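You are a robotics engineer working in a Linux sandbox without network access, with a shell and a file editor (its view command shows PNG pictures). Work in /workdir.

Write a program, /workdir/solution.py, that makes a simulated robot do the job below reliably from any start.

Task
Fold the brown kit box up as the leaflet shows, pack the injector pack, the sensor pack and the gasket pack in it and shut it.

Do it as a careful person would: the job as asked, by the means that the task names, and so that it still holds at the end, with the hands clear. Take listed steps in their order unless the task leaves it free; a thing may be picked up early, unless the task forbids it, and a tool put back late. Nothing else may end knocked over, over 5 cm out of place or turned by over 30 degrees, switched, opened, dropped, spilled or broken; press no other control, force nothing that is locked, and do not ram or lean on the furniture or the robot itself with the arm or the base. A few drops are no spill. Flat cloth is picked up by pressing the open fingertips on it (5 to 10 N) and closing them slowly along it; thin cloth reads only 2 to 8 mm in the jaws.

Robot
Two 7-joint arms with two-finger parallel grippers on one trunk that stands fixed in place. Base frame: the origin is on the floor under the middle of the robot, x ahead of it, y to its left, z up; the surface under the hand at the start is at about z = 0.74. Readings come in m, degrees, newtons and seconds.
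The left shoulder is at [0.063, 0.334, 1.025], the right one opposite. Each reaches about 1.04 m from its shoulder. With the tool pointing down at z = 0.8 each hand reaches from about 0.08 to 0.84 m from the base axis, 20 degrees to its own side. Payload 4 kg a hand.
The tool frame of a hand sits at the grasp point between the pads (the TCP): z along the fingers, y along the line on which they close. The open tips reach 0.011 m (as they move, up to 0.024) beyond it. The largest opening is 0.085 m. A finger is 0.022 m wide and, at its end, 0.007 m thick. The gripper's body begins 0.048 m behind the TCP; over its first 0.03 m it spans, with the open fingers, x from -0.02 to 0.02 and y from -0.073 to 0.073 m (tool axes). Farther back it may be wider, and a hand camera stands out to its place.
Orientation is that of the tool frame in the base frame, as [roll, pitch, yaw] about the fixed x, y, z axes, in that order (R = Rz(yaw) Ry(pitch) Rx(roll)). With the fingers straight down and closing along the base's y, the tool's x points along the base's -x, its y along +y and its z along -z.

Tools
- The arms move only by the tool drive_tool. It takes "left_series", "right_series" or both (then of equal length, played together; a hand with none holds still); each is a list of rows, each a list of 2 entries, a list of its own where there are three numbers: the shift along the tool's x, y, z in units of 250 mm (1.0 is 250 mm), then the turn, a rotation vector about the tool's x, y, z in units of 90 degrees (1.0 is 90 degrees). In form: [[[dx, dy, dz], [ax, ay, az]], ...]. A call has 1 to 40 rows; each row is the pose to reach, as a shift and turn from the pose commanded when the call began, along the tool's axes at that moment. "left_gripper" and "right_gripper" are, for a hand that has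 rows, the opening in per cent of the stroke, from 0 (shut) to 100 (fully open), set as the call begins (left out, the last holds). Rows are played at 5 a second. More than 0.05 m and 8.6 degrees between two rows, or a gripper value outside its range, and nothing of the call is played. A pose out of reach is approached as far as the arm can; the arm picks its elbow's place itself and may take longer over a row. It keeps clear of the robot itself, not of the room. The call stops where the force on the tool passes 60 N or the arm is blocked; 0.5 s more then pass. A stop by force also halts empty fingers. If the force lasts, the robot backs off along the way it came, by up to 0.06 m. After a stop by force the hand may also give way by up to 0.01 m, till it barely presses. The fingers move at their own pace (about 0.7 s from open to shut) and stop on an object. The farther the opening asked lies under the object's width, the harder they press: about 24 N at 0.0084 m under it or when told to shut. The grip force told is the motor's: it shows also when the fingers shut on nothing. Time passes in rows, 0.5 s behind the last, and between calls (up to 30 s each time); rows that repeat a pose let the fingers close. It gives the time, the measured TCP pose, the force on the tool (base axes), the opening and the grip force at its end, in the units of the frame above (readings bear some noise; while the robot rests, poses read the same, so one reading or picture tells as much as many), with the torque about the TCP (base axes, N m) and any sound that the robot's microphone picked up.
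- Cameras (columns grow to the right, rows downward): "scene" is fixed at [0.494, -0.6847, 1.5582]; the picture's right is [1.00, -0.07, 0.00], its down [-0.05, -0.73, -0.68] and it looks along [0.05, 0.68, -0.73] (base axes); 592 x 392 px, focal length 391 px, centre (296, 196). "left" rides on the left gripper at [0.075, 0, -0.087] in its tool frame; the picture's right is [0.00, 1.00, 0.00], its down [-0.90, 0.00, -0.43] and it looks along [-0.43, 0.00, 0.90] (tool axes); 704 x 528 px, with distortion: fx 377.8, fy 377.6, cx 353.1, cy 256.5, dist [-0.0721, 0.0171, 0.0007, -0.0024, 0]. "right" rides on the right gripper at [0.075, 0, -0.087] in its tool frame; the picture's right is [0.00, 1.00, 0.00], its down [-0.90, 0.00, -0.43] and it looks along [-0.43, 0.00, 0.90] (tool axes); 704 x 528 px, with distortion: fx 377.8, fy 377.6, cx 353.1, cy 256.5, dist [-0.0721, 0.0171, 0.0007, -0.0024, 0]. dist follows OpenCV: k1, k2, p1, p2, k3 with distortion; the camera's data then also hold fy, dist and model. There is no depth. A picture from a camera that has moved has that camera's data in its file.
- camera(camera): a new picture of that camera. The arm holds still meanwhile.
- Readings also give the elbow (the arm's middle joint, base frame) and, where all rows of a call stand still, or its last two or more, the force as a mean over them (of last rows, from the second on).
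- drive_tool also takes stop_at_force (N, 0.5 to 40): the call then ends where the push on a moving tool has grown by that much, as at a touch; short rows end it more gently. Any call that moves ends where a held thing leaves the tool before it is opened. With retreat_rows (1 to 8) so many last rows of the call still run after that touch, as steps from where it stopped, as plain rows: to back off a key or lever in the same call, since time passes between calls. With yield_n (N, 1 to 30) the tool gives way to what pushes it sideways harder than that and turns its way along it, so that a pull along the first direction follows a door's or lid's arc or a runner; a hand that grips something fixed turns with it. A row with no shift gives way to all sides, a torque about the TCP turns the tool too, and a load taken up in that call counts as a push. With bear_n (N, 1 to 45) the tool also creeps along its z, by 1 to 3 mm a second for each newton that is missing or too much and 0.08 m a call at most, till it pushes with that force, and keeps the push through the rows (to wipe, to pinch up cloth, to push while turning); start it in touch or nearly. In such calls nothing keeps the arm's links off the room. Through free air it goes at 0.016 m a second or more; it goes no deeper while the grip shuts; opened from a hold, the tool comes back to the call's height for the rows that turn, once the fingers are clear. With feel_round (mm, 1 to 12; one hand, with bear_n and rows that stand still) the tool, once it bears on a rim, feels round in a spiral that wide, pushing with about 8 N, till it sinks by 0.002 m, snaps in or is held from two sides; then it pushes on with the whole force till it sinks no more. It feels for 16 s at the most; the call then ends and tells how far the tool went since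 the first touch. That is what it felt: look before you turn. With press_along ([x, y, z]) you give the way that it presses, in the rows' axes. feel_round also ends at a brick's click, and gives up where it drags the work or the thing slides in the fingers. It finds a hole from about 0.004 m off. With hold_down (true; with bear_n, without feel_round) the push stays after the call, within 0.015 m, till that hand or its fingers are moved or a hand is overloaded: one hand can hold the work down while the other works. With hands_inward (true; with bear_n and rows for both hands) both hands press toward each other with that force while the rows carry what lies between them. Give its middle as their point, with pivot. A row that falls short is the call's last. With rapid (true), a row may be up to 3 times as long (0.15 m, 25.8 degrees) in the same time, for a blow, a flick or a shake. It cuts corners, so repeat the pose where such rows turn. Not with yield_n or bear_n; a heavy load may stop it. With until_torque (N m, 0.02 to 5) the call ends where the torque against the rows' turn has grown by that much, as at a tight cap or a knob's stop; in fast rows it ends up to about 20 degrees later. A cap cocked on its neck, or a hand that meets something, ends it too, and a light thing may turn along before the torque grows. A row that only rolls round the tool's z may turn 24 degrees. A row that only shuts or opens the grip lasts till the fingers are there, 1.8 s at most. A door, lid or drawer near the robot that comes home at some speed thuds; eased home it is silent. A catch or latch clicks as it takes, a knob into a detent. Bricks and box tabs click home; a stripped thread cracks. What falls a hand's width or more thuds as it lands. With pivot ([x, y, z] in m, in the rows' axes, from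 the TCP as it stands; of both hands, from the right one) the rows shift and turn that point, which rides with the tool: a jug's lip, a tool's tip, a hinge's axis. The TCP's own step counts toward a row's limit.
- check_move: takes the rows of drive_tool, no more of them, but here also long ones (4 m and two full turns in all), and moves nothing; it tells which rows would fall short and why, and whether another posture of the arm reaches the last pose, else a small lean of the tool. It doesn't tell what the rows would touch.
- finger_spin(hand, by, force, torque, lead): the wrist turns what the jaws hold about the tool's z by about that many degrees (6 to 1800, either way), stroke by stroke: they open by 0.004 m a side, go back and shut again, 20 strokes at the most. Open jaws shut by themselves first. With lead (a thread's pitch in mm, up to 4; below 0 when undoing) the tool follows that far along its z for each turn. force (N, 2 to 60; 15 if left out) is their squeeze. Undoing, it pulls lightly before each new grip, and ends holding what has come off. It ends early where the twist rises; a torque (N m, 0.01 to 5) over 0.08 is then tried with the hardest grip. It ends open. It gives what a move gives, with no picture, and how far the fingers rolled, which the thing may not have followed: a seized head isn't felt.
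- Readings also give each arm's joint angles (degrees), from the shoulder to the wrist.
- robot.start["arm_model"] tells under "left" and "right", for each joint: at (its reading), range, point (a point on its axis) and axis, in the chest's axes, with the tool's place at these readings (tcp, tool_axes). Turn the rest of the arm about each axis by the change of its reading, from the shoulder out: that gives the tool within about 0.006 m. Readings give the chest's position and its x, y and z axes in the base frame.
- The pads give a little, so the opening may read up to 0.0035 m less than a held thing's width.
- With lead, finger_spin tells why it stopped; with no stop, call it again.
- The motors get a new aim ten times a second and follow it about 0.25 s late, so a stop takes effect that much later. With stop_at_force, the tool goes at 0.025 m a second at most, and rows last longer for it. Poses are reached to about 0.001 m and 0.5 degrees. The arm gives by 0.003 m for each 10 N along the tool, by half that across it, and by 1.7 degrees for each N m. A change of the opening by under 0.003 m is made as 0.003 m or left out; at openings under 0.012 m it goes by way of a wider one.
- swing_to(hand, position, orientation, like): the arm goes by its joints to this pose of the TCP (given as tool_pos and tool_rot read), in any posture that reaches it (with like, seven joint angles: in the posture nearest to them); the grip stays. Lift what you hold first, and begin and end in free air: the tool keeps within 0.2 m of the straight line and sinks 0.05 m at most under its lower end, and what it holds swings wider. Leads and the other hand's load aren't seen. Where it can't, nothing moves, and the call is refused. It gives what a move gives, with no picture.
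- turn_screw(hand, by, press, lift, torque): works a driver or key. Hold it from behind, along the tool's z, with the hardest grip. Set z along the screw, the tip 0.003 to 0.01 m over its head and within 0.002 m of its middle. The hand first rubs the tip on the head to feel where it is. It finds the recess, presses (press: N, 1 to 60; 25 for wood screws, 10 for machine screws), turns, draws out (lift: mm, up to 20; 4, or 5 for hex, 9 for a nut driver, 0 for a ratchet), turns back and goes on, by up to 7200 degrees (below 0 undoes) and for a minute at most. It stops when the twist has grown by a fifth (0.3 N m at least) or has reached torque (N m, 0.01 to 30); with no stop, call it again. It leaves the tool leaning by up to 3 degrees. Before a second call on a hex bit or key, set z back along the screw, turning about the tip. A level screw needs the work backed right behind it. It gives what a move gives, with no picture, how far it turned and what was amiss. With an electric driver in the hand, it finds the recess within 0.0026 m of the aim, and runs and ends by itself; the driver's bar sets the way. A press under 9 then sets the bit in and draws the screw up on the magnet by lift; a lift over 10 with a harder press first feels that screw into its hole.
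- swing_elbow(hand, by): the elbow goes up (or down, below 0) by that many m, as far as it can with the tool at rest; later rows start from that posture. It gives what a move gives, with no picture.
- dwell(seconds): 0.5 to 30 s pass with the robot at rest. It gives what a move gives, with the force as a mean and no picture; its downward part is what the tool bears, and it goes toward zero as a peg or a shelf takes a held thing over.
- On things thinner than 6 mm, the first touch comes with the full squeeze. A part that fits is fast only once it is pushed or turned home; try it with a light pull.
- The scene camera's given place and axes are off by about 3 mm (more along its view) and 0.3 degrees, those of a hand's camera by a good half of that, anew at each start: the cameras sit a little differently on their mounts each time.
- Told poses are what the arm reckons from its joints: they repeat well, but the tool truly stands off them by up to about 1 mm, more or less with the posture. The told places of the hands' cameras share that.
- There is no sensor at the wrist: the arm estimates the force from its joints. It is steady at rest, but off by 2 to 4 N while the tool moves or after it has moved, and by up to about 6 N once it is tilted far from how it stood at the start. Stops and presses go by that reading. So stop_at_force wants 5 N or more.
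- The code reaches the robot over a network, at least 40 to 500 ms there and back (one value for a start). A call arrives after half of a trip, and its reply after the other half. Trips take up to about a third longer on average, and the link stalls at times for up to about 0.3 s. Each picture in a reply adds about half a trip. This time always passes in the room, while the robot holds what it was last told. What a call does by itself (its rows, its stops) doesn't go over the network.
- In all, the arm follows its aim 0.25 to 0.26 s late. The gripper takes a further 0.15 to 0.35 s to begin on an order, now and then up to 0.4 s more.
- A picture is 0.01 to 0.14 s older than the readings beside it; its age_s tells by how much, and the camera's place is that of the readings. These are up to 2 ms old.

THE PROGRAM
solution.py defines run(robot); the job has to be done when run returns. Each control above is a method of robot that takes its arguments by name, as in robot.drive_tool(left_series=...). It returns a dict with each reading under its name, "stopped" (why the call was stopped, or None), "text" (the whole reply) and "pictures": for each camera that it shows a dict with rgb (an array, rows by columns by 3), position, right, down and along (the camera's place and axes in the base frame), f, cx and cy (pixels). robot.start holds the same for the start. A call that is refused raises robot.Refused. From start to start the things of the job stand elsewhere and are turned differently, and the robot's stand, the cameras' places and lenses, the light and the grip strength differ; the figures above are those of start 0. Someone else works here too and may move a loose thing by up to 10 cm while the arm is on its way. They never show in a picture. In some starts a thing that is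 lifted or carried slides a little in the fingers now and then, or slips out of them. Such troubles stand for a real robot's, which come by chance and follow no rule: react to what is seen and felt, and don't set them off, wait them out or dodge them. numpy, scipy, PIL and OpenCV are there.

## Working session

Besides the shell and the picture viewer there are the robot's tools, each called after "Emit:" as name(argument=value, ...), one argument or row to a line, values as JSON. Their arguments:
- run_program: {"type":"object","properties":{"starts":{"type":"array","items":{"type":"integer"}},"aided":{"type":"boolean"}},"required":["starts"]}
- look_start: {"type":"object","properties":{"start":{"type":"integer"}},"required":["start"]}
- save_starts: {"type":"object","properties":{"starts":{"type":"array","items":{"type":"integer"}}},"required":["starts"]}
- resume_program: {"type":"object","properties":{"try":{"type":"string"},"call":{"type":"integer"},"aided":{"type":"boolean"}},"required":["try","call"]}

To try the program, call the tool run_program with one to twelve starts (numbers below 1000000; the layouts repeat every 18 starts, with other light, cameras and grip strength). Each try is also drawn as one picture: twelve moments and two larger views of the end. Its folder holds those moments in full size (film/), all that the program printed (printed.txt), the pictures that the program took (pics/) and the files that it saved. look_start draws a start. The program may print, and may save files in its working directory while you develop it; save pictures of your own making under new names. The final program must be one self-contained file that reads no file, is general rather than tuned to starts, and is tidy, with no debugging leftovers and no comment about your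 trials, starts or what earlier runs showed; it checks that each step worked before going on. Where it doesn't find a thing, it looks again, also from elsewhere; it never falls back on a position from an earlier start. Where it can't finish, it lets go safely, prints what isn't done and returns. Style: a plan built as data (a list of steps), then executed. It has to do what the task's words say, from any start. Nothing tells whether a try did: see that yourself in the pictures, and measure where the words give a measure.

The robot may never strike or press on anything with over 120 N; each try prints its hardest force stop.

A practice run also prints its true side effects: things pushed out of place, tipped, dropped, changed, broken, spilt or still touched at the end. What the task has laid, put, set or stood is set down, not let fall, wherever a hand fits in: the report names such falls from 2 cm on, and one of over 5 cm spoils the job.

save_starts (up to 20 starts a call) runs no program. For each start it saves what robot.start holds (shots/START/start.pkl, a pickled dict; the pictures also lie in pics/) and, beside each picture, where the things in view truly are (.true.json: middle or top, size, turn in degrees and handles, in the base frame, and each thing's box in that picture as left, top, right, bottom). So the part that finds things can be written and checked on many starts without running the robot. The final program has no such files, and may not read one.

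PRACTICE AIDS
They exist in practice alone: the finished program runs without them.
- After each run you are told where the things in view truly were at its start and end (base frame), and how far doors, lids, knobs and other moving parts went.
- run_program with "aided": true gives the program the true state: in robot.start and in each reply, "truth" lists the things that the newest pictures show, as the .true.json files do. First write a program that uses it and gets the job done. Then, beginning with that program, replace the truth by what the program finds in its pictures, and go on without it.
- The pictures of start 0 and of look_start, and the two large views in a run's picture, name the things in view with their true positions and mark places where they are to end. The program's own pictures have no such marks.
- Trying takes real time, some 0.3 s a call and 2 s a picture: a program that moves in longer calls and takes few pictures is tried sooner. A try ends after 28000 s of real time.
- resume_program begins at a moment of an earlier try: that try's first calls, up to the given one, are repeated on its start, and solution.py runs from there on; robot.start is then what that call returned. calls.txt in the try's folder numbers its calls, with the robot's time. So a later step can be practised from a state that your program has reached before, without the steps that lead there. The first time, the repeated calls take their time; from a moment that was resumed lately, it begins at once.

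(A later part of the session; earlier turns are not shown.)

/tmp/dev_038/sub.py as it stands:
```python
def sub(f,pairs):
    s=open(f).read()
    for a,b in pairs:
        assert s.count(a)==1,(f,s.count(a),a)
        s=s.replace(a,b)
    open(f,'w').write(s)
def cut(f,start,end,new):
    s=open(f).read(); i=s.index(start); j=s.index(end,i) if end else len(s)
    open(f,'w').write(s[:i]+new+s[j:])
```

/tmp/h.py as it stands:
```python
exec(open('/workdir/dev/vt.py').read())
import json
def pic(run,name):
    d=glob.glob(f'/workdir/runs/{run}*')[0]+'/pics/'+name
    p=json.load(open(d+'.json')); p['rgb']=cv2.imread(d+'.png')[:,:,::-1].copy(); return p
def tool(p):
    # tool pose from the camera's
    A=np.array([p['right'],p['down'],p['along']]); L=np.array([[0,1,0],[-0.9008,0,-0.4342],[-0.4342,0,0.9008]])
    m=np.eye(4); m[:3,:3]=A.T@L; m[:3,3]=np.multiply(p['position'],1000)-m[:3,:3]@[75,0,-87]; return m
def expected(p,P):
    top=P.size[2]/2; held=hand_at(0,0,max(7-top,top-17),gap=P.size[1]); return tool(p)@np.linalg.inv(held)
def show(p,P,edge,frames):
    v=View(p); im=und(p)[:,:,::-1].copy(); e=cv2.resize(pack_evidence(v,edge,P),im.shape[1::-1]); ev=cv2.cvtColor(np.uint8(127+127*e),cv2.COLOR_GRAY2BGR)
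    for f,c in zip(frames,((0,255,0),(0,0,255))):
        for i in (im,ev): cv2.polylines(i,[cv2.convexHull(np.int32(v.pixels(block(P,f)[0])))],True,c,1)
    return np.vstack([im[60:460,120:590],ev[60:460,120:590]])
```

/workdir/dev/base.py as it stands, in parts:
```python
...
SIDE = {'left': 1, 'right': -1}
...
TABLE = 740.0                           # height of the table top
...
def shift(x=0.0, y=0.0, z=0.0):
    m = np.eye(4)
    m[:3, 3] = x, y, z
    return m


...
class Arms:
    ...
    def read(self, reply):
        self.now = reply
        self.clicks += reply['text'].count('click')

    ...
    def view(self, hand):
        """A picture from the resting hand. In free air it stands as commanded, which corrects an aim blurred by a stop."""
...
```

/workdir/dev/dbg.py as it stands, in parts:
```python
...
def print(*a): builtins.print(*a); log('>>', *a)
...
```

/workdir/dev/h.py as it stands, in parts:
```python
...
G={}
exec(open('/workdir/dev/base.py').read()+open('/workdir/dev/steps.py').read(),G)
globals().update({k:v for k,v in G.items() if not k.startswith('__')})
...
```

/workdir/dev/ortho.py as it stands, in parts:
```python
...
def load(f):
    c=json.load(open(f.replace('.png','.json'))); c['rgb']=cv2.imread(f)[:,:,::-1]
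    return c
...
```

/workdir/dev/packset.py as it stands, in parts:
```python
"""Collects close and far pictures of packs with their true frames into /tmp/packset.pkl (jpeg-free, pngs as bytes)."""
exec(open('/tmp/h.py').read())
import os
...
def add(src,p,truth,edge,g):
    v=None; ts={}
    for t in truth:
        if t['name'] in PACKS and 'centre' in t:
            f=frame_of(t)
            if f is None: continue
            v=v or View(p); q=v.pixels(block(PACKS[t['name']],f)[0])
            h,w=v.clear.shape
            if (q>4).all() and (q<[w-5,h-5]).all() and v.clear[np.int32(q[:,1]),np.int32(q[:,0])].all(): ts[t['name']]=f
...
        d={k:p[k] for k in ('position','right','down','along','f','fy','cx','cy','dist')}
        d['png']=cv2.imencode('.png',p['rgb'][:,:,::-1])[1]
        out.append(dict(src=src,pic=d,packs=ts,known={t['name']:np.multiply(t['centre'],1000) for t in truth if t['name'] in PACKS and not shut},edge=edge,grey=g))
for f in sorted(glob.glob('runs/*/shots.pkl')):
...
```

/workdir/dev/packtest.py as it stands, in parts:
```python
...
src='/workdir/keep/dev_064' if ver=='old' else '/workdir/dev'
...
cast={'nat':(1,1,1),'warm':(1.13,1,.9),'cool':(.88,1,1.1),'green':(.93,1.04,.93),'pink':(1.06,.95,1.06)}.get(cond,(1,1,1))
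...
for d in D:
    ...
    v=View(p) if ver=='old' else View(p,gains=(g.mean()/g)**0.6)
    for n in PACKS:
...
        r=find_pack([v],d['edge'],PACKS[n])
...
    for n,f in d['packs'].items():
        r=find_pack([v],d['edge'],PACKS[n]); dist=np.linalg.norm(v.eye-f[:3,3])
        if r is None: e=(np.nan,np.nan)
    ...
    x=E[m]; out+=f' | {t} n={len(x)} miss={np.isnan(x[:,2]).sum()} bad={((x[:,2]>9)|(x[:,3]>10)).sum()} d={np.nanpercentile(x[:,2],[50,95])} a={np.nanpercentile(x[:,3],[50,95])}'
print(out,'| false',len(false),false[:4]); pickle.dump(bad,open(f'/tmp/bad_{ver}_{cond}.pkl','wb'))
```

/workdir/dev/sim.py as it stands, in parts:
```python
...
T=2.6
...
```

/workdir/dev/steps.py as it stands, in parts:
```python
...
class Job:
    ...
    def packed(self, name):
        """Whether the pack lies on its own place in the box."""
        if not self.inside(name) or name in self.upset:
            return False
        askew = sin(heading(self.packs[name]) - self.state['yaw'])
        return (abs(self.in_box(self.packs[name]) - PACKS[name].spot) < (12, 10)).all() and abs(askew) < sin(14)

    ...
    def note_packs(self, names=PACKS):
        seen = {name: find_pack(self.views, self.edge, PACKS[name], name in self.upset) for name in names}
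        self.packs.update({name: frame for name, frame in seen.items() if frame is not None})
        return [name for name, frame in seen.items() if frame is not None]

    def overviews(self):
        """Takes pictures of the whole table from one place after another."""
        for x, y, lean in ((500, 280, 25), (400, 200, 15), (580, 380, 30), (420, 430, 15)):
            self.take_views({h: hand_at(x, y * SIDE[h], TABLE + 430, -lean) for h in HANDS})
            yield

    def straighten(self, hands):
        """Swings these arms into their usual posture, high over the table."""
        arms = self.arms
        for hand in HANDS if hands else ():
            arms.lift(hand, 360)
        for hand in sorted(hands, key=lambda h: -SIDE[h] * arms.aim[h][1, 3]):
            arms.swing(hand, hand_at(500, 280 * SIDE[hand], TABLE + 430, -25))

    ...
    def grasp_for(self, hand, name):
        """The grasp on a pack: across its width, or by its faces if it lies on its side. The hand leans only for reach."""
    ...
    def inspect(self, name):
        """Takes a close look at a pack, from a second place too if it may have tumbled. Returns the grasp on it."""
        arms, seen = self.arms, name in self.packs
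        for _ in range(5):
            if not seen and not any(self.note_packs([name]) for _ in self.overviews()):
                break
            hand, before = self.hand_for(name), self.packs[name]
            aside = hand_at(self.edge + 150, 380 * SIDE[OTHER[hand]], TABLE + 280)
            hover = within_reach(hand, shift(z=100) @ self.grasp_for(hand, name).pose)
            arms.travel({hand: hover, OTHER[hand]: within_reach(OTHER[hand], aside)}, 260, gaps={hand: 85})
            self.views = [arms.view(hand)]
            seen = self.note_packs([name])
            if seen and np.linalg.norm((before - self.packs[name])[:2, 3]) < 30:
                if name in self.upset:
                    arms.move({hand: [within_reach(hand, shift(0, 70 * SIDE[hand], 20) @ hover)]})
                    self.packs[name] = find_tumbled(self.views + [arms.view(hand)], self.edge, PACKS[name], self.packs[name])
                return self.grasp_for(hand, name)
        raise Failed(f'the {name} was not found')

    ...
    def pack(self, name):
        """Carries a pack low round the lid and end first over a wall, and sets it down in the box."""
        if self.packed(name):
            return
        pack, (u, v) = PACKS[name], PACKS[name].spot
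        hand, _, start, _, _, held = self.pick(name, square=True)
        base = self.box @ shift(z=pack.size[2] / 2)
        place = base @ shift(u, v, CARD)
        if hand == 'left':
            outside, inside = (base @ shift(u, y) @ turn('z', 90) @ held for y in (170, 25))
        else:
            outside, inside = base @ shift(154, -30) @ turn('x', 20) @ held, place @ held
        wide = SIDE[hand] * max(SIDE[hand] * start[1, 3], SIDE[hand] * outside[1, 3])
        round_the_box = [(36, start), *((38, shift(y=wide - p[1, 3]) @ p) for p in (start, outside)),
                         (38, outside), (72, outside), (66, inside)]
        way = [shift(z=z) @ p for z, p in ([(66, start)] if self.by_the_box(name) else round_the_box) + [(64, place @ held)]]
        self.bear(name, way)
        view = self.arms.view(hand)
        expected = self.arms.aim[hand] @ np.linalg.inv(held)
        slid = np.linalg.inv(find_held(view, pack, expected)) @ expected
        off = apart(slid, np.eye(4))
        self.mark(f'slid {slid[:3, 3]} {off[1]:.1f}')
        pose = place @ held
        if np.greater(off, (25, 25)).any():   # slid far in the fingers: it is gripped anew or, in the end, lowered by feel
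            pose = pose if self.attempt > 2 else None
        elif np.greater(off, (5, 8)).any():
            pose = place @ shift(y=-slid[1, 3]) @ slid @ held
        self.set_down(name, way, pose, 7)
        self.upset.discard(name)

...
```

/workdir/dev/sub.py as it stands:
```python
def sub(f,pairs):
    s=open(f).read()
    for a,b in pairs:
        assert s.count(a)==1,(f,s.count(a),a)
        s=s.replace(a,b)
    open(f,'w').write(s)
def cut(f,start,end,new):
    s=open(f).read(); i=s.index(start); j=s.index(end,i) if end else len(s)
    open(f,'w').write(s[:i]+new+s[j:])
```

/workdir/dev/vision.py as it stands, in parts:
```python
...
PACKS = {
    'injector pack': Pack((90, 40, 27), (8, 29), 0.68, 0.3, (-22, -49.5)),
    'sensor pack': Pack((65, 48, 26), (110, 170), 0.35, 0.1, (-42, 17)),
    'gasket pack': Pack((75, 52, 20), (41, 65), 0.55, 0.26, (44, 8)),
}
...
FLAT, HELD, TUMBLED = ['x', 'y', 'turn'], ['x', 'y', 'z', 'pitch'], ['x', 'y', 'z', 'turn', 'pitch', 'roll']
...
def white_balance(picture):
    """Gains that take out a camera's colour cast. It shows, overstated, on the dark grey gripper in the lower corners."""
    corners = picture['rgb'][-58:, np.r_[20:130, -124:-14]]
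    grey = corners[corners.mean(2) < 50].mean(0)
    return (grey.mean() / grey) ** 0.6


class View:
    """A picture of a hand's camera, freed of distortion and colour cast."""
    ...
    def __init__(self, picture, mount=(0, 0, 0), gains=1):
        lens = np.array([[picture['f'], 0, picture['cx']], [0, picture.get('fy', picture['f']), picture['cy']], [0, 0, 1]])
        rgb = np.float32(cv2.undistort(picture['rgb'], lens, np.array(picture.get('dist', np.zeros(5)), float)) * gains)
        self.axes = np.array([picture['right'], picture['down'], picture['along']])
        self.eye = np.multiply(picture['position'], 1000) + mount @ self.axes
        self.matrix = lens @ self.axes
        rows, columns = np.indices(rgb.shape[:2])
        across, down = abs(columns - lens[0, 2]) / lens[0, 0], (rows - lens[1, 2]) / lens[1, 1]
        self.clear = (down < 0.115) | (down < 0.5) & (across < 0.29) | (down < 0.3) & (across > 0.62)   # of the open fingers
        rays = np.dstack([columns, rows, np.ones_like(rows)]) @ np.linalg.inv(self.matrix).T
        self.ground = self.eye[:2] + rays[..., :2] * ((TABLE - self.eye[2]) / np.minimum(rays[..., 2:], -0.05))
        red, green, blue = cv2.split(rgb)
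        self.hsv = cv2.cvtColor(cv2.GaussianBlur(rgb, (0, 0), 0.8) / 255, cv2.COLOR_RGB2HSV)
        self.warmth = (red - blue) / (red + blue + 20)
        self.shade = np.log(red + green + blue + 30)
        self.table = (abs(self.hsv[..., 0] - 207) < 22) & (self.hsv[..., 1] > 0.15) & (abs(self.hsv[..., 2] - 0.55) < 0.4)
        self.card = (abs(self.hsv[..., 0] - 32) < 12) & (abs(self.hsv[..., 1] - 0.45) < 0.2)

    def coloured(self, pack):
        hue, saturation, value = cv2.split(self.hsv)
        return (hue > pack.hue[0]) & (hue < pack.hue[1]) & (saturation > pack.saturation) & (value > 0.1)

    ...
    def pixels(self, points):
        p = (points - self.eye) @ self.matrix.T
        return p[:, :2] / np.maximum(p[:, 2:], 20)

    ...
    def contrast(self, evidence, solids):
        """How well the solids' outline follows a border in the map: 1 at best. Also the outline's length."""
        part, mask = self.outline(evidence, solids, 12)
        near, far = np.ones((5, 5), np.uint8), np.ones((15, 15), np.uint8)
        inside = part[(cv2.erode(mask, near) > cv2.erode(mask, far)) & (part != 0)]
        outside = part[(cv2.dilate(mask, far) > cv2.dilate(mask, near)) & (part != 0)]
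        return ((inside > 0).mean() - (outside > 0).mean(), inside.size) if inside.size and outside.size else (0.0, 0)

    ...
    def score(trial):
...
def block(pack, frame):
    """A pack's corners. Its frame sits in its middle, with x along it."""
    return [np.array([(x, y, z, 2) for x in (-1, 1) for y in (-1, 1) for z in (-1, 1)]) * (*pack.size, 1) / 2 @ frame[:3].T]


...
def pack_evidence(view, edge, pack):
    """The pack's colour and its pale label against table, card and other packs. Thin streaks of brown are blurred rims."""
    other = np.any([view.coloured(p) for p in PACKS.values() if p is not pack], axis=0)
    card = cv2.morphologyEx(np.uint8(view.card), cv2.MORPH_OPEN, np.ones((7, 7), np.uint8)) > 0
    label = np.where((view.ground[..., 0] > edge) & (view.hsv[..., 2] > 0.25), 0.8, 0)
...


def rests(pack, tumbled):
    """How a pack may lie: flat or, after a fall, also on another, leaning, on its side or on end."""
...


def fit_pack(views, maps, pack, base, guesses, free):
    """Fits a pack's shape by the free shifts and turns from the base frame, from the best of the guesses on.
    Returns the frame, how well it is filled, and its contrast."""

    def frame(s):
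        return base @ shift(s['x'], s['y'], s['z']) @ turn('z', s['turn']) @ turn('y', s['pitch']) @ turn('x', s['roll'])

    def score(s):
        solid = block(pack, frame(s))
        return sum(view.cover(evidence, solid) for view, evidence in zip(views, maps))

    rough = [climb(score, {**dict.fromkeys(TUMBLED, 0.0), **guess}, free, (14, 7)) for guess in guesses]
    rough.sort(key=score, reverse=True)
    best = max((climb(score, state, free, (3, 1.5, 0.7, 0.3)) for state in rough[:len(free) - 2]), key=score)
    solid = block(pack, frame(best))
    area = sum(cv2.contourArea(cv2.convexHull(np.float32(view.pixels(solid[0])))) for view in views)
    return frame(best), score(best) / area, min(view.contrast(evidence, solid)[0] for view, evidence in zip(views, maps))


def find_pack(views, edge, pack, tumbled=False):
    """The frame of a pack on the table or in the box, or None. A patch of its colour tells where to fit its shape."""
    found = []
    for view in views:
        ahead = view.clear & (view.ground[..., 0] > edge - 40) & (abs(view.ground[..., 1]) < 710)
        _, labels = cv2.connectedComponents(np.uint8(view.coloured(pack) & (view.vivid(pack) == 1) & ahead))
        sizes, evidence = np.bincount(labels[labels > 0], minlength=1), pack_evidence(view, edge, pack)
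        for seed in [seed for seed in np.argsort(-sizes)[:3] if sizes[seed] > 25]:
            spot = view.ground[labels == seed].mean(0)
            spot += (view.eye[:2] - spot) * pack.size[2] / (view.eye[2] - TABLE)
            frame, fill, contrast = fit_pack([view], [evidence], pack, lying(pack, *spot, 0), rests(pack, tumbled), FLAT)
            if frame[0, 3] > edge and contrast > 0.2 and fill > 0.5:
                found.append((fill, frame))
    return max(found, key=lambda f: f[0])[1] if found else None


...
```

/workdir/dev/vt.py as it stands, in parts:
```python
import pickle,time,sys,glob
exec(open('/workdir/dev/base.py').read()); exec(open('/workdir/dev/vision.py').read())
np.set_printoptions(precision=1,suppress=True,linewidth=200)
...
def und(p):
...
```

View /tmp/a.png

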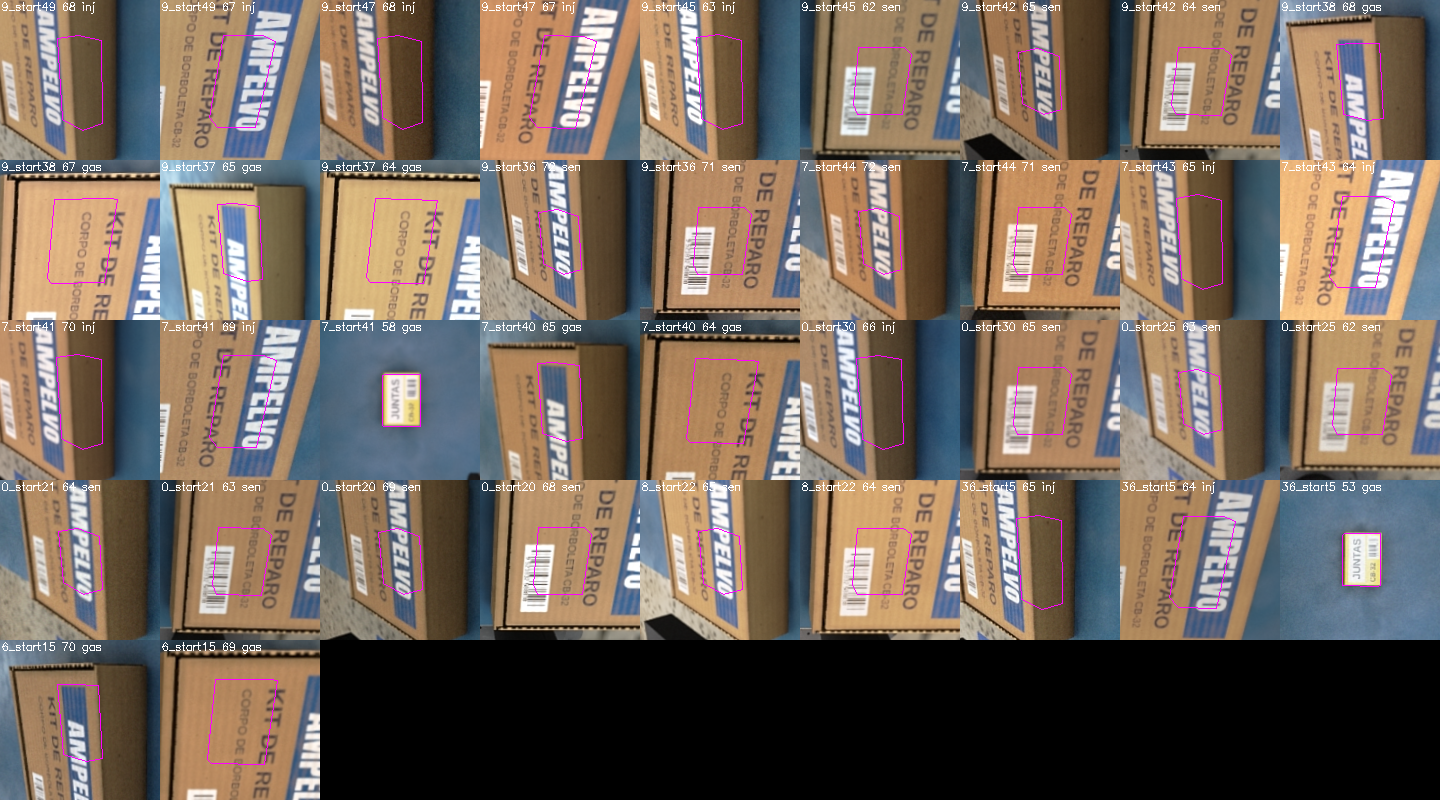

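```bash
cd /workdir; python3 - <<'E'
exec(open('/workdir/dev/sub.py').read())
sub('/workdir/dev/vision.py',[('(abs(self.hsv[..., 2] - 0.45) < 0.3)','(abs(self.hsv[..., 2] - 0.55) < 0.4)')])
sub('/workdir/dev/packset.py',[
("    if ts:\n","    shut=any(t['name'].endswith(' lid') and t.get('now',0)>60 for t in truth)\n    if shut: ts={}\n    if ts or shut or src[1] in (5,15,25,35):\n"),
("packs=ts,","packs=ts,known={t['name']:np.multiply(t['centre'],1000) for t in truth if t['name'] in PACKS and not shut},")])
sub('/workdir/dev/packtest.py',[
("E=[];bad=[]","E=[];bad=[];false=[]"),
("    for n,f in d['packs'].items():\n","""    for n in PACKS:
        if n in d['packs'] or d['src'][0]=='118': continue
        r=find_pack([v],d['edge'],PACKS[n])
        if r is not None and (n not in d['known'] or np.linalg.norm(r[:2,3]-d['known'][n][:2])>40): false.append((d['src'],n[:3],r[:2,3].round().tolist()))
    for n,f in d['packs'].items():
"""),
("print(out);","print(out,'| false',len(false),false[:4]);")])
E
python3 dev/packset.py | tail -1
python3 dev/packtest.py old nat & python3 dev/packtest.py new nat >/tmp/o.txt; wait; cat /tmp/o.txt
G="PACKS['gasket pack']=PACKS['gasket pack']._replace(hue=(44,65),saturation=0.33);PACKS['injector pack']=PACKS['injector pack']._replace(hue=(8,31))"
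for c in nat glare bright warm; do python3 dev/packtest.py new $c & python3 dev/packtest.py new $c 1 "$G" "cond0=cond" > /tmp/o.txt; wait; echo -n 'ALT '; cat /tmp/o.txt; done
```

```text
659 796
old nat: | close n=65 miss=2 bad=0 d=[1.8 3.6] a=[0.3 1. ] | far n=511 miss=8 bad=0 d=[2.1 5.2] a=[0.5 2.5] | inbox n=220 miss=2 bad=0 d=[3. 6.] a=[0.5 3.3] | false 17 [((254, 'left'), 'gas', [694.0, 642.0]), ((248, 'left'), 'gas', [737.0, 644.0]), ((247, 'left'), 'gas', [617.0, 646.0]), ((244, 'left'), 'gas', [677.0, 645.0])]
new nat: | close n=65 miss=0 bad=0 d=[1.6 2.9] a=[0.3 0.7] | far n=511 miss=8 bad=0 d=[2.1 5.2] a=[0.4 1.8] | inbox n=220 miss=1 bad=0 d=[3.  5.8] a=[0.5 3.5] | false 15 [((254, 'left'), 'gas', [693.0, 643.0]), ((248, 'left'), 'gas', [737.0, 646.0]), ((247, 'left'), 'gas', [623.0, 648.0]), ((244, 'left'), 'gas', [679.0, 646.0])]
new nat: | close n=65 miss=0 bad=0 d=[1.6 2.9] a=[0.3 0.7] | far n=511 miss=8 bad=0 d=[2.1 5.2] a=[0.4 1.8] | inbox n=220 miss=1 bad=0 d=[3.  5.8] a=[0.5 3.5] | false 15 [((254, 'left'), 'gas', [693.0, 643.0]), ((248, 'left'), 'gas', [737.0, 646.0]), ((247, 'left'), 'gas', [623.0, 648.0]), ((244, 'left'), 'gas', [679.0, 646.0])]
ALT new nat: | close n=65 miss=0 bad=0 d=[1.6 2.9] a=[0.3 0.7] | far n=511 miss=0 bad=0 d=[2.2 5.1] a=[0.4 1.7] | inbox n=220 miss=1 bad=0 d=[2.9 5.5] a=[0.6 3.5] | false 17 [((254, 'left'), 'gas', [693.0, 643.0]), ((247, 'left'), 'gas', [623.0, 648.0]), ((244, 'left'), 'gas', [655.0, 646.0]), ((242, 'left'), 'gas', [705.0, 695.0])]
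new glare: | close n=65 miss=0 bad=0 d=[1.3 3. ] a=[0.3 0.7] | far n=511 miss=35 bad=0 d=[2.  5.2] a=[0.5 2. ] | inbox n=220 miss=33 bad=3 d=[2.9 6.1] a=[0.8 4. ] | false 9 [((254, 'left'), 'gas', [694.0, 643.0]), ((247, 'left'), 'gas', [615.0, 647.0]), ((242, 'left'), 'gas', [706.0, 695.0]), ((218, 'left'), 'gas', [630.0, 648.0])]
ALT new glare: | close n=65 miss=0 bad=0 d=[1.5 3. ] a=[0.3 0.7] | far n=511 miss=21 bad=0 d=[2.2 5.2] a=[0.5 2. ] | inbox n=220 miss=33 bad=3 d=[3.  6.2] a=[0.8 3.9] | false 13 [((254, 'left'), 'gas', [694.0, 643.0]), ((248, 'left'), 'gas', [737.0, 646.0]), ((242, 'left'), 'gas', [708.0, 695.0]), ((208, 'left'), 'gas', [739.0, 651.0])]
new bright: | close n=65 miss=0 bad=0 d=[1.4 3.1] a=[0.3 0.7] | far n=511 miss=9 bad=0 d=[2.1 5.1] a=[0.4 1.7] | inbox n=220 miss=0 bad=2 d=[3.  6.1] a=[0.5 3.2] | false 22 [((254, 'left'), 'gas', [694.0, 643.0]), ((248, 'left'), 'gas', [737.0, 646.0]), ((244, 'left'), 'gas', [683.0, 646.0]), ((243, 'left'), 'gas', [491.0, 696.0])]
ALT new bright: | close n=65 miss=0 bad=0 d=[1.5 3.1] a=[0.3 0.8] | far n=511 miss=0 bad=0 d=[2.2 5.1] a=[0.4 1.6] | inbox n=220 miss=0 bad=2 d=[2.8 5.6] a=[0.7 3. ] | false 35 [((254, 'left'), 'gas', [694.0, 644.0]), ((248, 'left'), 'gas', [737.0, 646.0]), ((244, 'left'), 'gas', [684.0, 646.0]), ((243, 'left'), 'gas', [491.0, 696.0])]
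new warm: | close n=65 miss=0 bad=0 d=[1.7 3. ] a=[0.3 0.7] | far n=511 miss=8 bad=0 d=[2.1 5.2] a=[0.4 1.8] | inbox n=220 miss=1 bad=1 d=[2.9 5.9] a=[0.5 3.4] | false 18 [((254, 'left'), 'gas', [694.0, 643.0]), ((248, 'left'), 'gas', [737.0, 646.0]), ((247, 'left'), 'gas', [622.0, 647.0]), ((244, 'left'), 'gas', [679.0, 645.0])]
ALT new warm: | close n=65 miss=0 bad=0 d=[1.6 3. ] a=[0.3 0.7] | far n=511 miss=0 bad=0 d=[2.2 5.1] a=[0.4 1.5] | inbox n=220 miss=1 bad=1 d=[2.8 5.6] a=[0.6 3.3] | false 20 [((254, 'left'), 'gas', [694.0, 643.0]), ((248, 'left'), 'gas', [386.0, 65.0]), ((247, 'left'), 'gas', [620.0, 647.0]), ((244, 'left'), 'gas', [656.0, 646.0])]
```

```bash
cd /workdir; python3 - <<'E'
exec(open('/workdir/dev/sub.py').read())
sub('/workdir/dev/vision.py',[('(41, 65), 0.55, 0.26','(44, 65), 0.33, 0.26'),('(8, 29), 0.68','(8, 31), 0.68')])
E
cat > /tmp/t7.py <<'E'
exec(open('/tmp/h.py').read())
import sys
cv2.setNumThreads(1)
cond=sys.argv[1]
D=pickle.load(open('/tmp/packset.pkl','rb'))
_fit=fit_pack; got=[]
def fit_pack(*a):
    r=_fit(*a); got.append(r); return r
R=[];T=[]
for d in D:
    if d['src'][0]=='118': continue
    p=dict(d['pic']); rgb=cv2.imdecode(p['png'],1)[:,:,::-1]*(1.25 if cond=='bright' else 1); p['rgb']=np.uint8(np.clip(rgb,0,255)); g=d['grey']
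    v=View(p,gains=(g.mean()/g)**0.6)
    for n,P in PACKS.items():
        got.clear(); find_pack([v],d['edge'],P)
        for f,fill,con in got:
            if not(f[0,3]>d['edge'] and con>0.1 and fill>0.4): continue
            true=n in d['known'] and np.linalg.norm(f[:2,3]-d['known'][n][:2])<40
            q=v.pixels(block(P,f)[0]); m=np.zeros(v.clear.shape,np.uint8); cv2.fillConvexPoly(m,cv2.convexHull(np.int32(q)),1); m=(m>0)&v.clear
            inbox=true and d['known'][n][2]-P.size[2]/2>TABLE+1.5
            ring=(cv2.dilate(np.uint8(m),np.ones((17,17),np.uint8))>cv2.dilate(np.uint8(m),np.ones((5,5),np.uint8)))&v.clear
            R.append((true,n in d['packs'],inbox,fill,con,v.coloured(P)[m].mean(),(v.table|v.card)[ring].mean(),f[1,3]))
            if not true and con>0.2 and fill>0.5:
                im=und(p)[:,:,::-1].copy(); cv2.polylines(im,[cv2.convexHull(np.int32(q))],True,(255,0,255),1); c=np.clip(np.int32(q.mean(0)),0,[703,527])
                im=cv2.copyMakeBorder(im,80,80,80,80,0)[c[1]:c[1]+160,c[0]:c[0]+160].copy(); cv2.putText(im,f'{str(d["src"][0])[-7:]} {n[:3]} {fill:.2f} {con:.2f}',(1,10),0,.36,(255,255,255)); T.append(im)
R=np.array(R,float); np.set_printoptions(precision=2)
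for t,m in (('table',(R[:,0]==1)&(R[:,1]==1)&(R[:,2]==0)),('inbox',(R[:,0]==1)&(R[:,1]==1)&(R[:,2]==1)),('partial',(R[:,0]==1)&(R[:,1]==0)),('false',R[:,0]==0)):
    print(cond,t,m.sum(),*[f'{k}{np.percentile(R[m,i],[0,2,10,50,90,100])}' for i,k in ((3,'fill'),(4,'con'),(5,'col'),(6,'ring'))],sep='\n   ')
print('true y',R[R[:,0]==1,7].min(),R[R[:,0]==1,7].max(),len(T)); T=T[:36]; T+=[np.zeros_like(T[0])]*(-len(T)%9)
cv2.imwrite(f'/tmp/a_{cond}.png',np.vstack([np.hstack(T[i:i+9]) for i in range(0,len(T),9)]))
E
python3 /tmp/t7.py nat & python3 /tmp/t7.py bright > /tmp/o.txt; wait; cat /tmp/o.txt; python3 -c "
import cv2,numpy as np
cv2.imwrite('/tmp/a.png',np.vstack([cv2.imread('/tmp/a_nat.png'),cv2.imread('/tmp/a_bright.png')]))"
```

```text
nat
   table
   641
   fill[0.52 0.79 0.85 0.88 0.9  0.91]
   con[0.44 0.76 0.87 0.99 1.   1.  ]
   col[0.08 0.14 0.23 0.39 0.5  0.54]
   ring[0.9  0.97 1.   1.   1.   1.  ]
nat
   inbox
   227
   fill[0.58 0.65 0.72 0.81 0.89 0.9 ]
   con[0.19 0.75 0.84 0.94 1.   1.  ]
   col[0.06 0.28 0.3  0.38 0.43 0.46]
   ring[0.34 0.83 0.89 0.98 1.   1.  ]
nat
   partial
   144
   fill[0.4  0.41 0.5  0.75 0.87 0.9 ]
   con[0.68 0.69 0.83 0.99 1.   1.  ]
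   col[0.24 0.25 0.32 0.49 0.63 0.78]
   ring[0.75 0.76 0.98 1.   1.   1.  ]
nat
   false
   26
   fill[0.42 0.43 0.51 0.74 0.8  0.81]
   con[0.1  0.1  0.15 0.41 0.65 0.68]
   col[0.   0.   0.   0.08 0.18 0.19]
   ring[0.18 0.19 0.26 0.44 0.75 0.79]
true y -471.8346723921166 561.084880490969 17
bright
   table
   719
   fill[0.53 0.75 0.84 0.88 0.9  0.91]
   con[0.36 0.71 0.87 0.98 1.   1.  ]
   col[0.03 0.08 0.18 0.36 0.5  0.54]
   ring[0.89 0.97 1.   1.   1.   1.  ]
bright
   inbox
   239
   fill[0.65 0.66 0.73 0.84 0.89 0.9 ]
   con[0.21 0.72 0.83 0.93 1.   1.  ]
   col[0.05 0.19 0.28 0.34 0.42 0.47]
   ring[0.35 0.82 0.89 0.98 1.   1.  ]
bright
   partial
   149
   fill[0.4  0.42 0.51 0.76 0.88 0.9 ]
   con[0.62 0.65 0.86 0.99 1.   1.  ]
   col[0.17 0.24 0.29 0.46 0.62 0.78]
   ring[0.74 0.75 0.99 1.   1.   1.  ]
bright
   false
   105
   fill[0.41 0.41 0.49 0.78 0.84 0.94]
   con[0.1  0.11 0.13 0.25 0.54 0.68]
   col[0.   0.   0.   0.11 0.31 0.76]
   ring[0.18 0.27 0.31 0.52 0.82 0.94]
true y -471.1020683842247 560.4698530117435 51
```

View /tmp/a.png

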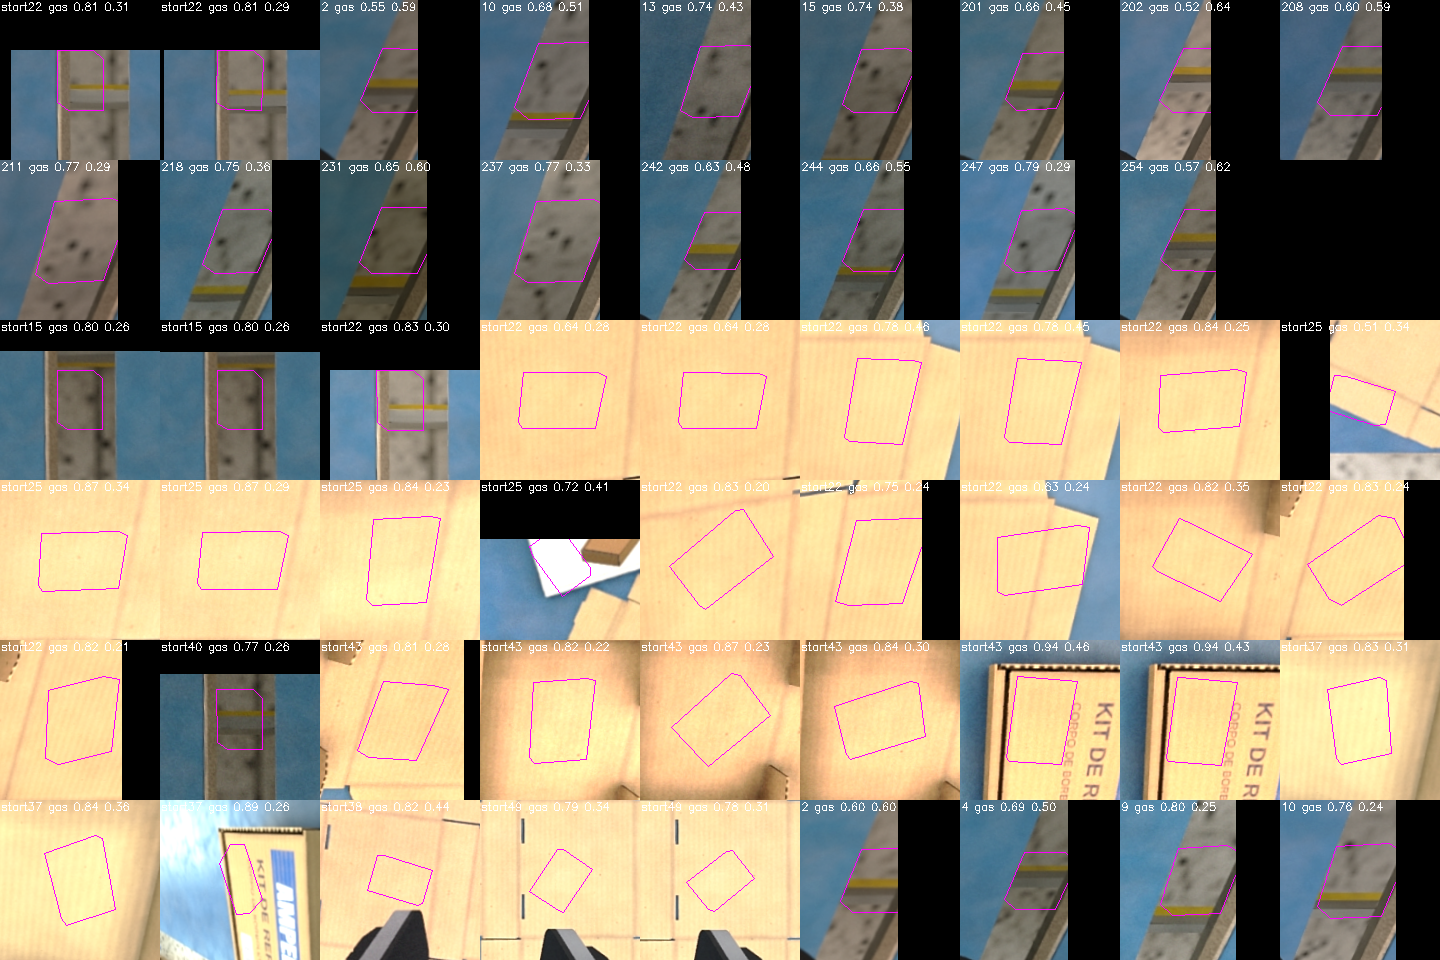

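```bash
cd /workdir; cat > /tmp/t8.py <<'E'
exec(open('/tmp/h.py').read())
import sys,os
cv2.setNumThreads(1)
_fit=fit_pack; got=[]
def fit_pack(*a):
    r=_fit(*a); got.append(r); return r
for f in sorted(glob.glob('runs/05*/shots.pkl')+glob.glob('runs/049_start46/shots.pkl')+glob.glob('runs/04[56]*/shots.pkl'))[int(sys.argv[1])::2]:
    run=f.split('/')[1]; S=load(run); G={}; seen={}
    for i,s in enumerate(S):
        G.setdefault(s['hand'],white_balance(s))
        for t in s['truth'] or []:
            if t['name'] in PACKS and (t['tilt']>5 or t['centre'][2]>0.765) and t['centre'][2]<0.80:
                key=(t['name'],tuple(np.round(t['centre'],2)),t['tilt']//5)
                if len(seen.get(key,[]))>=5: continue
                v=View(s,gains=G[s['hand']]); q=v.pixels(np.multiply([t['centre']],1000))[0]
                if not(30<q[0]<674 and 30<q[1]<290): continue
                got.clear(); find_pack([v],s['edge'],PACKS[t['name']],True)
                c=[(round(a*b,2),round(float(a),2),round(float(b),2)) for fr,a,b in got if np.linalg.norm(fr[:2,3]-np.multiply(t['centre'][:2],1000))<40]
                seen.setdefault(key,[]).append(float(max(c)[0]) if c else None)
    for k,v in seen.items(): print(run,k[0][:3],[float(x) for x in k[1]],k[2]*5,v)
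E
python3 /tmp/t8.py 0 & python3 /tmp/t8.py 1 > /tmp/o.txt; wait; cat /tmp/o.txt
```

```text
049_start46 inj [0.42, 0.01, 0.78] 40 [0.79, 0.79, 0.77, 0.57, 0.69]
053_start46 inj [0.46, 0.09, 0.76] 180 [0.88, 1.0, 0.89, 0.63]
053_start46 sen [0.44, 0.12, 0.77] 90 [0.38, 0.77, 0.68, 0.82, 0.38]
055_start46 inj [0.46, 0.12, 0.76] 90 [0.48, 0.76, 0.95, 0.31, 0.95]
055_start46 inj [0.47, 0.12, 0.76] 90 [0.94, 0.22, 0.94, 0.21, 0.95]
057_start46 inj [0.47, 0.18, 0.78] 40 [0.76, 0.37, 0.43, 0.42]
059_start46 inj [0.46, 0.12, 0.79] 60 [0.76, 0.76, 0.56, 0.7, 0.56]
059_start46 inj [0.47, 0.24, 0.75] 180 [0.9, 0.7, 0.93, 0.87]
059_start46 inj [0.51, 0.44, 0.75] 180 [0.97, 0.95]
059_start46 inj [0.46, 0.01, 0.76] 180 [1.0, 0.97, 0.99, 0.97, 0.93]
059_start46 sen [0.44, 0.12, 0.78] 90 [0.64, 0.58, 0.77, 0.65, 0.86]
059_start46 sen [0.51, 0.42, 0.75] 180 [0.98]
059_start46 sen [0.45, 0.16, 0.77] 90 [0.86, 0.44, 0.39, 0.89, 0.47]
059_start46 sen [0.51, 0.43, 0.75] 180 [0.98, 0.99]
059_start46 sen [0.44, 0.11, 0.78] 125 [0.66, 0.65, 0.9, 0.77, 0.93]
059_start46 sen [0.54, 0.44, 0.75] 180 [0.99, 0.98]
059_start46 sen [0.45, 0.08, 0.76] 180 [0.86, 0.81]
059_start46 sen [0.44, 0.08, 0.76] 180 [0.45, 0.36, 0.27, 0.22, 0.14]
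059_start46 gas [0.51, 0.06, 0.77] 155 [0.77, 0.85, 0.9, 0.8, 0.79]
059_start46 gas [0.51, 0.44, 0.75] 180 [0.91]
059_start46 gas [0.5, 0.07, 0.77] 155 [0.76, 0.78, 0.95, 0.86, 0.87]
059_start46 gas [0.52, 0.44, 0.75] 180 [0.92]
054_start46 inj [0.46, 0.12, 0.76] 90 [0.48, 0.78, 0.95, 0.32, 0.95]
054_start46 inj [0.46, 0.11, 0.76] 90 [0.57, 0.14, 0.6, 0.14]
054_start46 inj [0.46, 0.1, 0.76] 90 [0.53, 0.05]
054_start46 inj [0.46, 0.06, 0.76] 90 [0.22, 0.97, 0.27, 0.86, 0.13]
054_start46 inj [0.47, 0.06, 0.76] 90 [0.18, 0.46, 0.48, 0.63, 0.5]
056_start46 inj [0.43, 0.03, 0.78] 35 [0.57, 0.73, 0.7, 0.79, 0.69]
056_start46 sen [0.45, 0.06, 0.77] 90 [0.79, 0.66, 0.61, 0.88, 0.9]
056_start46 sen [0.52, 0.46, 0.75] 180 [0.99, 0.98]
056_start46 sen [0.45, 0.17, 0.76] 90 [0.89, 0.3, 0.8, 0.86, 0.78]
058_start46 inj [0.47, 0.17, 0.78] 55 [0.67, 0.6, 0.55, 0.55, 0.54]
```

```bash
cd /workdir; python3 - <<'E'
exec(open('/workdir/dev/sub.py').read())
sub('/workdir/dev/vision.py',[
("    Returns the frame, how well it is filled, and its contrast.\"\"\"","    Returns the frame and how well it is filled and outlined: 1 at best.\"\"\""),
("    return frame(best), score(best) / area, min(view.contrast(evidence, solid)[0] for view, evidence in zip(views, maps))\n",
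 "    contrast = min(view.contrast(evidence, solid)[0] for view, evidence in zip(views, maps))\n    return frame(best), max(contrast, 0) * score(best) / area\n"),
("""            frame, fill, contrast = fit_pack(""","""            frame, fit = fit_pack("""),
("""            if frame[0, 3] > edge and contrast > 0.2 and fill > 0.5:
                found.append((fill, frame))
""","""            if frame[0, 3] > edge and abs(frame[1, 3]) < 625 and fit > (0.2 if tumbled else 0.45):
                found.append((fit, frame))
"""),
])
sub('/workdir/dev/steps.py',[
('''    def straighten(self, hands):''','''    def seek(self, name):
        return any(self.note_packs([name]) for _ in self.overviews())

    def straighten(self, hands):'''),
('''        for _ in range(5):
            if not seen and not any(self.note_packs([name]) for _ in self.overviews()):
''','''        for away in (0, 0, 40, 70, 20):
            if not seen and not self.seek(name):
'''),
("shift(z=100) @ self.grasp_for(hand, name).pose)","shift(0, away * SIDE[hand], 100) @ self.grasp_for(hand, name).pose)"),
('''        if self.packed(name):
            return
        pack, (u, v)''','''        if name not in self.packs:
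            self.seek(name)
        if self.packed(name):
            return
        pack, (u, v)'''),
])
E
for c in "nat bright" "glare dark"; do set -- $c; python3 dev/packtest.py new $1 & python3 dev/packtest.py new $2 > /tmp/o.txt; wait; cat /tmp/o.txt; done
for f in runs/04[0179]*/log.txt; do echo -n "$(dirname $f | cut -d/ -f2): "; awk '/^== fold the back wall/{p=1;next} /^== /{if(p)exit} p&&/fit/{l=$0} END{print l}' $f | grep -o 'BW=[0-9/-]*\| L=[0-9/-]*\|ONLID' | tr '\n' ' '; awk '/^== shut/{p=1;next} p&&/STATE/{print;exit}' $f | grep -o "'back wall': [0-9.]*\|'lid': [-0-9.]*" | tr '\n' ' '; echo; done
```

```text
new nat: | close n=65 miss=2 bad=0 d=[1.7 2.9] a=[0.3 0.7] | far n=511 miss=1 bad=0 d=[2.2 5.1] a=[0.4 1.7] | inbox n=220 miss=2 bad=0 d=[2.9 5.5] a=[0.5 3.5] | false 0 []
new bright: | close n=65 miss=3 bad=0 d=[1.6 3.1] a=[0.3 0.7] | far n=511 miss=1 bad=0 d=[2.2 5.1] a=[0.4 1.6] | inbox n=220 miss=1 bad=1 d=[2.8 5.5] a=[0.7 3. ] | false 0 []
new glare: | close n=65 miss=4 bad=0 d=[1.5 2.9] a=[0.3 0.7] | far n=511 miss=24 bad=0 d=[2.2 5.2] a=[0.5 2. ] | inbox n=220 miss=75 bad=2 d=[3.  6.2] a=[0.5 2.9] | false 0 []
new dark: | close n=65 miss=2 bad=0 d=[1.9 3.6] a=[0.3 0.7] | far n=511 miss=4 bad=0 d=[2.2 5.3] a=[0.4 1.2] | inbox n=220 miss=28 bad=0 d=[3.  5.6] a=[0.4 2.4] | false 0 []
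040_start20: BW=32/34 'back wall': 32.3 'lid': 0.3 
040_start21: BW=33/33 'back wall': 32.4 'lid': 0.0 
040_start25: BW=31/34 'back wall': 31.6 'lid': 0.0 
040_start30: BW=34/35 'back wall': 33.4 'lid': 0.6 
041_start21: 
047_start40: BW=23/24 'back wall': 12.3 'lid': 24.0 
047_start41: BW=22/24  L=30/28 'back wall': 13.2 'lid': 23.4 
047_start43: BW=23/24 'back wall': 11.7 'lid': 23.9 
047_start44: BW=20/23  L=30/27 'back wall': 10.8 'lid': 21.8 
049_start36: BW=33/36 'back wall': 30.1 'lid': -0.0 
049_start37: BW=35/36 'back wall': 29.1 'lid': -0.7 
049_start38: BW=34/36 'back wall': 28.5 'lid': 0.0 
049_start42: BW=36/37 'back wall': 31.5 'lid': -0.1 
049_start45: BW=34/35 'back wall': 28.4 'lid': 0.0 
049_start46: BW=34/36 
049_start47: BW=33/35 'back wall': 27.5 'lid': 0.0 
049_start49: BW=36/35  L=-6/-0 'back wall': 27.9 'lid': -0.0 
```

```bash
cd /workdir; cat > /tmp/t9.py <<'E'
exec(open('/tmp/h.py').read())
import sys
D={d['src']:d for d in pickle.load(open('/tmp/packset.pkl','rb'))}
T=[]
for cond,k,lim in (('nat',1,5),('dark',.72,3)):
  bad=pickle.load(open(f'/tmp/bad_new_{cond}.pkl','rb'))
  for src,n3,dist,e in bad[::max(1,len(bad)//lim)][:lim]:
    d=D[src]; n=[k for k in d['packs'] if k.startswith(n3)][0]; f=d['packs'][n]; P=PACKS[n]
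    p=dict(d['pic']); p['rgb']=np.uint8(cv2.imdecode(p['png'],1)[:,:,::-1]*k); g=d['grey']; v=View(p,gains=(g.mean()/g)**.6); im=und(p)[:,:,::-1].copy()
    ev=pack_evidence(v,d['edge'],P); r=fit_pack([v],[ev],P,f,rests(P,False),FLAT); print(src,n3,dist,round(r[1],2),v.contrast(ev,block(P,r[0])))
    ev=cv2.cvtColor(np.uint8(127+127*cv2.resize(ev,im.shape[1::-1])),cv2.COLOR_GRAY2BGR)
    q=v.pixels(block(P,r[0])[0]); c=np.int32(q.mean(0)); col=[]
    for i in (im,ev):
        cv2.polylines(i,[cv2.convexHull(np.int32(q))],True,(255,0,255),1); col.append(cv2.copyMakeBorder(i,100,100,100,100,0)[c[1]:c[1]+200,c[0]:c[0]+200])
    T.append(np.vstack(col))
cv2.imwrite('/tmp/a.png',np.hstack(T))
E
python3 /tmp/t9.py
```

```text
('049_start38', 15) inj 582 0.31 (np.float64(0.6023920575692965), 1876)
('047_start41', 60) inj 221 0.37 (np.float64(0.43984133979726747), 4661)
('047_start41', 59) inj 224 0.35 (np.float64(0.41706456300602035), 4618)
('040_start30', 60) inj 615 0.33 (np.float64(0.5688879145786989), 1938)
('040_start30', 59) inj 613 0.14 (np.float64(0.18996452074875003), 2346)
('049_start49', 65) inj 429 0.42 (np.float64(0.6414600313171054), 2804)
('049_start36', 69) inj 429 0.26 (np.float64(0.45111193261211746), 2802)
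('040_start30', 60) inj 615 0.24 (np.float64(0.5062382745580559), 2014)
```

View /tmp/a.png

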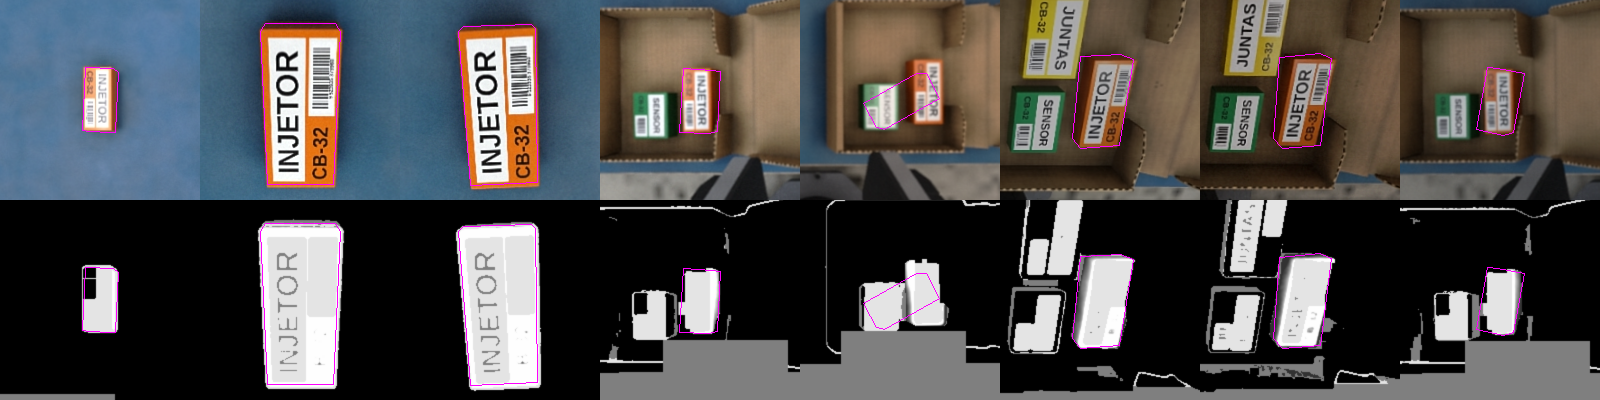

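```bash
cd /workdir; sed -i 's/fit > (0.2 if tumbled else 0.45)/fit > 0.22/' dev/vision.py
G="PACKS['gasket pack']=PACKS['gasket pack']._replace(saturation=0.39)"
for c in nat bright glare dark; do python3 dev/packtest.py new $c & python3 dev/packtest.py new $c 1 "$G" > /tmp/o.txt; wait; echo -n 'ALT '; cat /tmp/o.txt; done
```

```text
new nat: | close n=65 miss=0 bad=0 d=[1.6 2.9] a=[0.3 0.7] | far n=511 miss=0 bad=0 d=[2.2 5.1] a=[0.4 1.7] | inbox n=220 miss=1 bad=0 d=[2.9 5.5] a=[0.6 3.5] | false 0 []
ALT new nat: | close n=65 miss=0 bad=0 d=[1.7 2.9] a=[0.3 0.7] | far n=511 miss=0 bad=0 d=[2.2 5.2] a=[0.4 1.8] | inbox n=220 miss=1 bad=0 d=[3.  5.6] a=[0.6 3.3] | false 0 []
new bright: | close n=65 miss=0 bad=0 d=[1.5 3.1] a=[0.3 0.8] | far n=511 miss=0 bad=0 d=[2.2 5.1] a=[0.4 1.6] | inbox n=220 miss=1 bad=1 d=[2.8 5.5] a=[0.7 3. ] | false 8 [(('049_start49', 10), 'gas', [494.0, 53.0]), (('049_start37', 65), 'gas', [519.0, 208.0]), (('047_start43', 64), 'gas', [635.0, 80.0]), (('047_start43', 49), 'gas', [531.0, 75.0])]
ALT new bright: | close n=65 miss=0 bad=0 d=[1.5 3.1] a=[0.3 0.8] | far n=511 miss=1 bad=0 d=[2.2 5.1] a=[0.4 2. ] | inbox n=220 miss=1 bad=1 d=[2.8 5.6] a=[0.7 3. ] | false 0 []
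new glare: | close n=65 miss=0 bad=0 d=[1.5 3.1] a=[0.3 0.7] | far n=511 miss=21 bad=0 d=[2.2 5.2] a=[0.5 2. ] | inbox n=220 miss=30 bad=2 d=[3. 6.] a=[0.8 3.7] | false 0 []
ALT new glare: | close n=65 miss=0 bad=0 d=[1.4 3.2] a=[0.3 0.7] | far n=511 miss=24 bad=0 d=[2.1 5.2] a=[0.5 2. ] | inbox n=220 miss=30 bad=2 d=[3. 6.] a=[0.8 3.7] | false 0 []
new dark: | close n=65 miss=0 bad=0 d=[1.9 3.6] a=[0.3 0.7] | far n=511 miss=3 bad=0 d=[2.2 5.3] a=[0.4 1.2] | inbox n=220 miss=2 bad=1 d=[3.  5.7] a=[0.5 4.3] | false 0 []
ALT new dark: | close n=65 miss=0 bad=0 d=[1.9 3.6] a=[0.3 0.8] | far n=511 miss=3 bad=0 d=[2.2 5.3] a=[0.4 1.2] | inbox n=220 miss=2 bad=1 d=[3.  5.7] a=[0.6 4.3] | false 0 []
```

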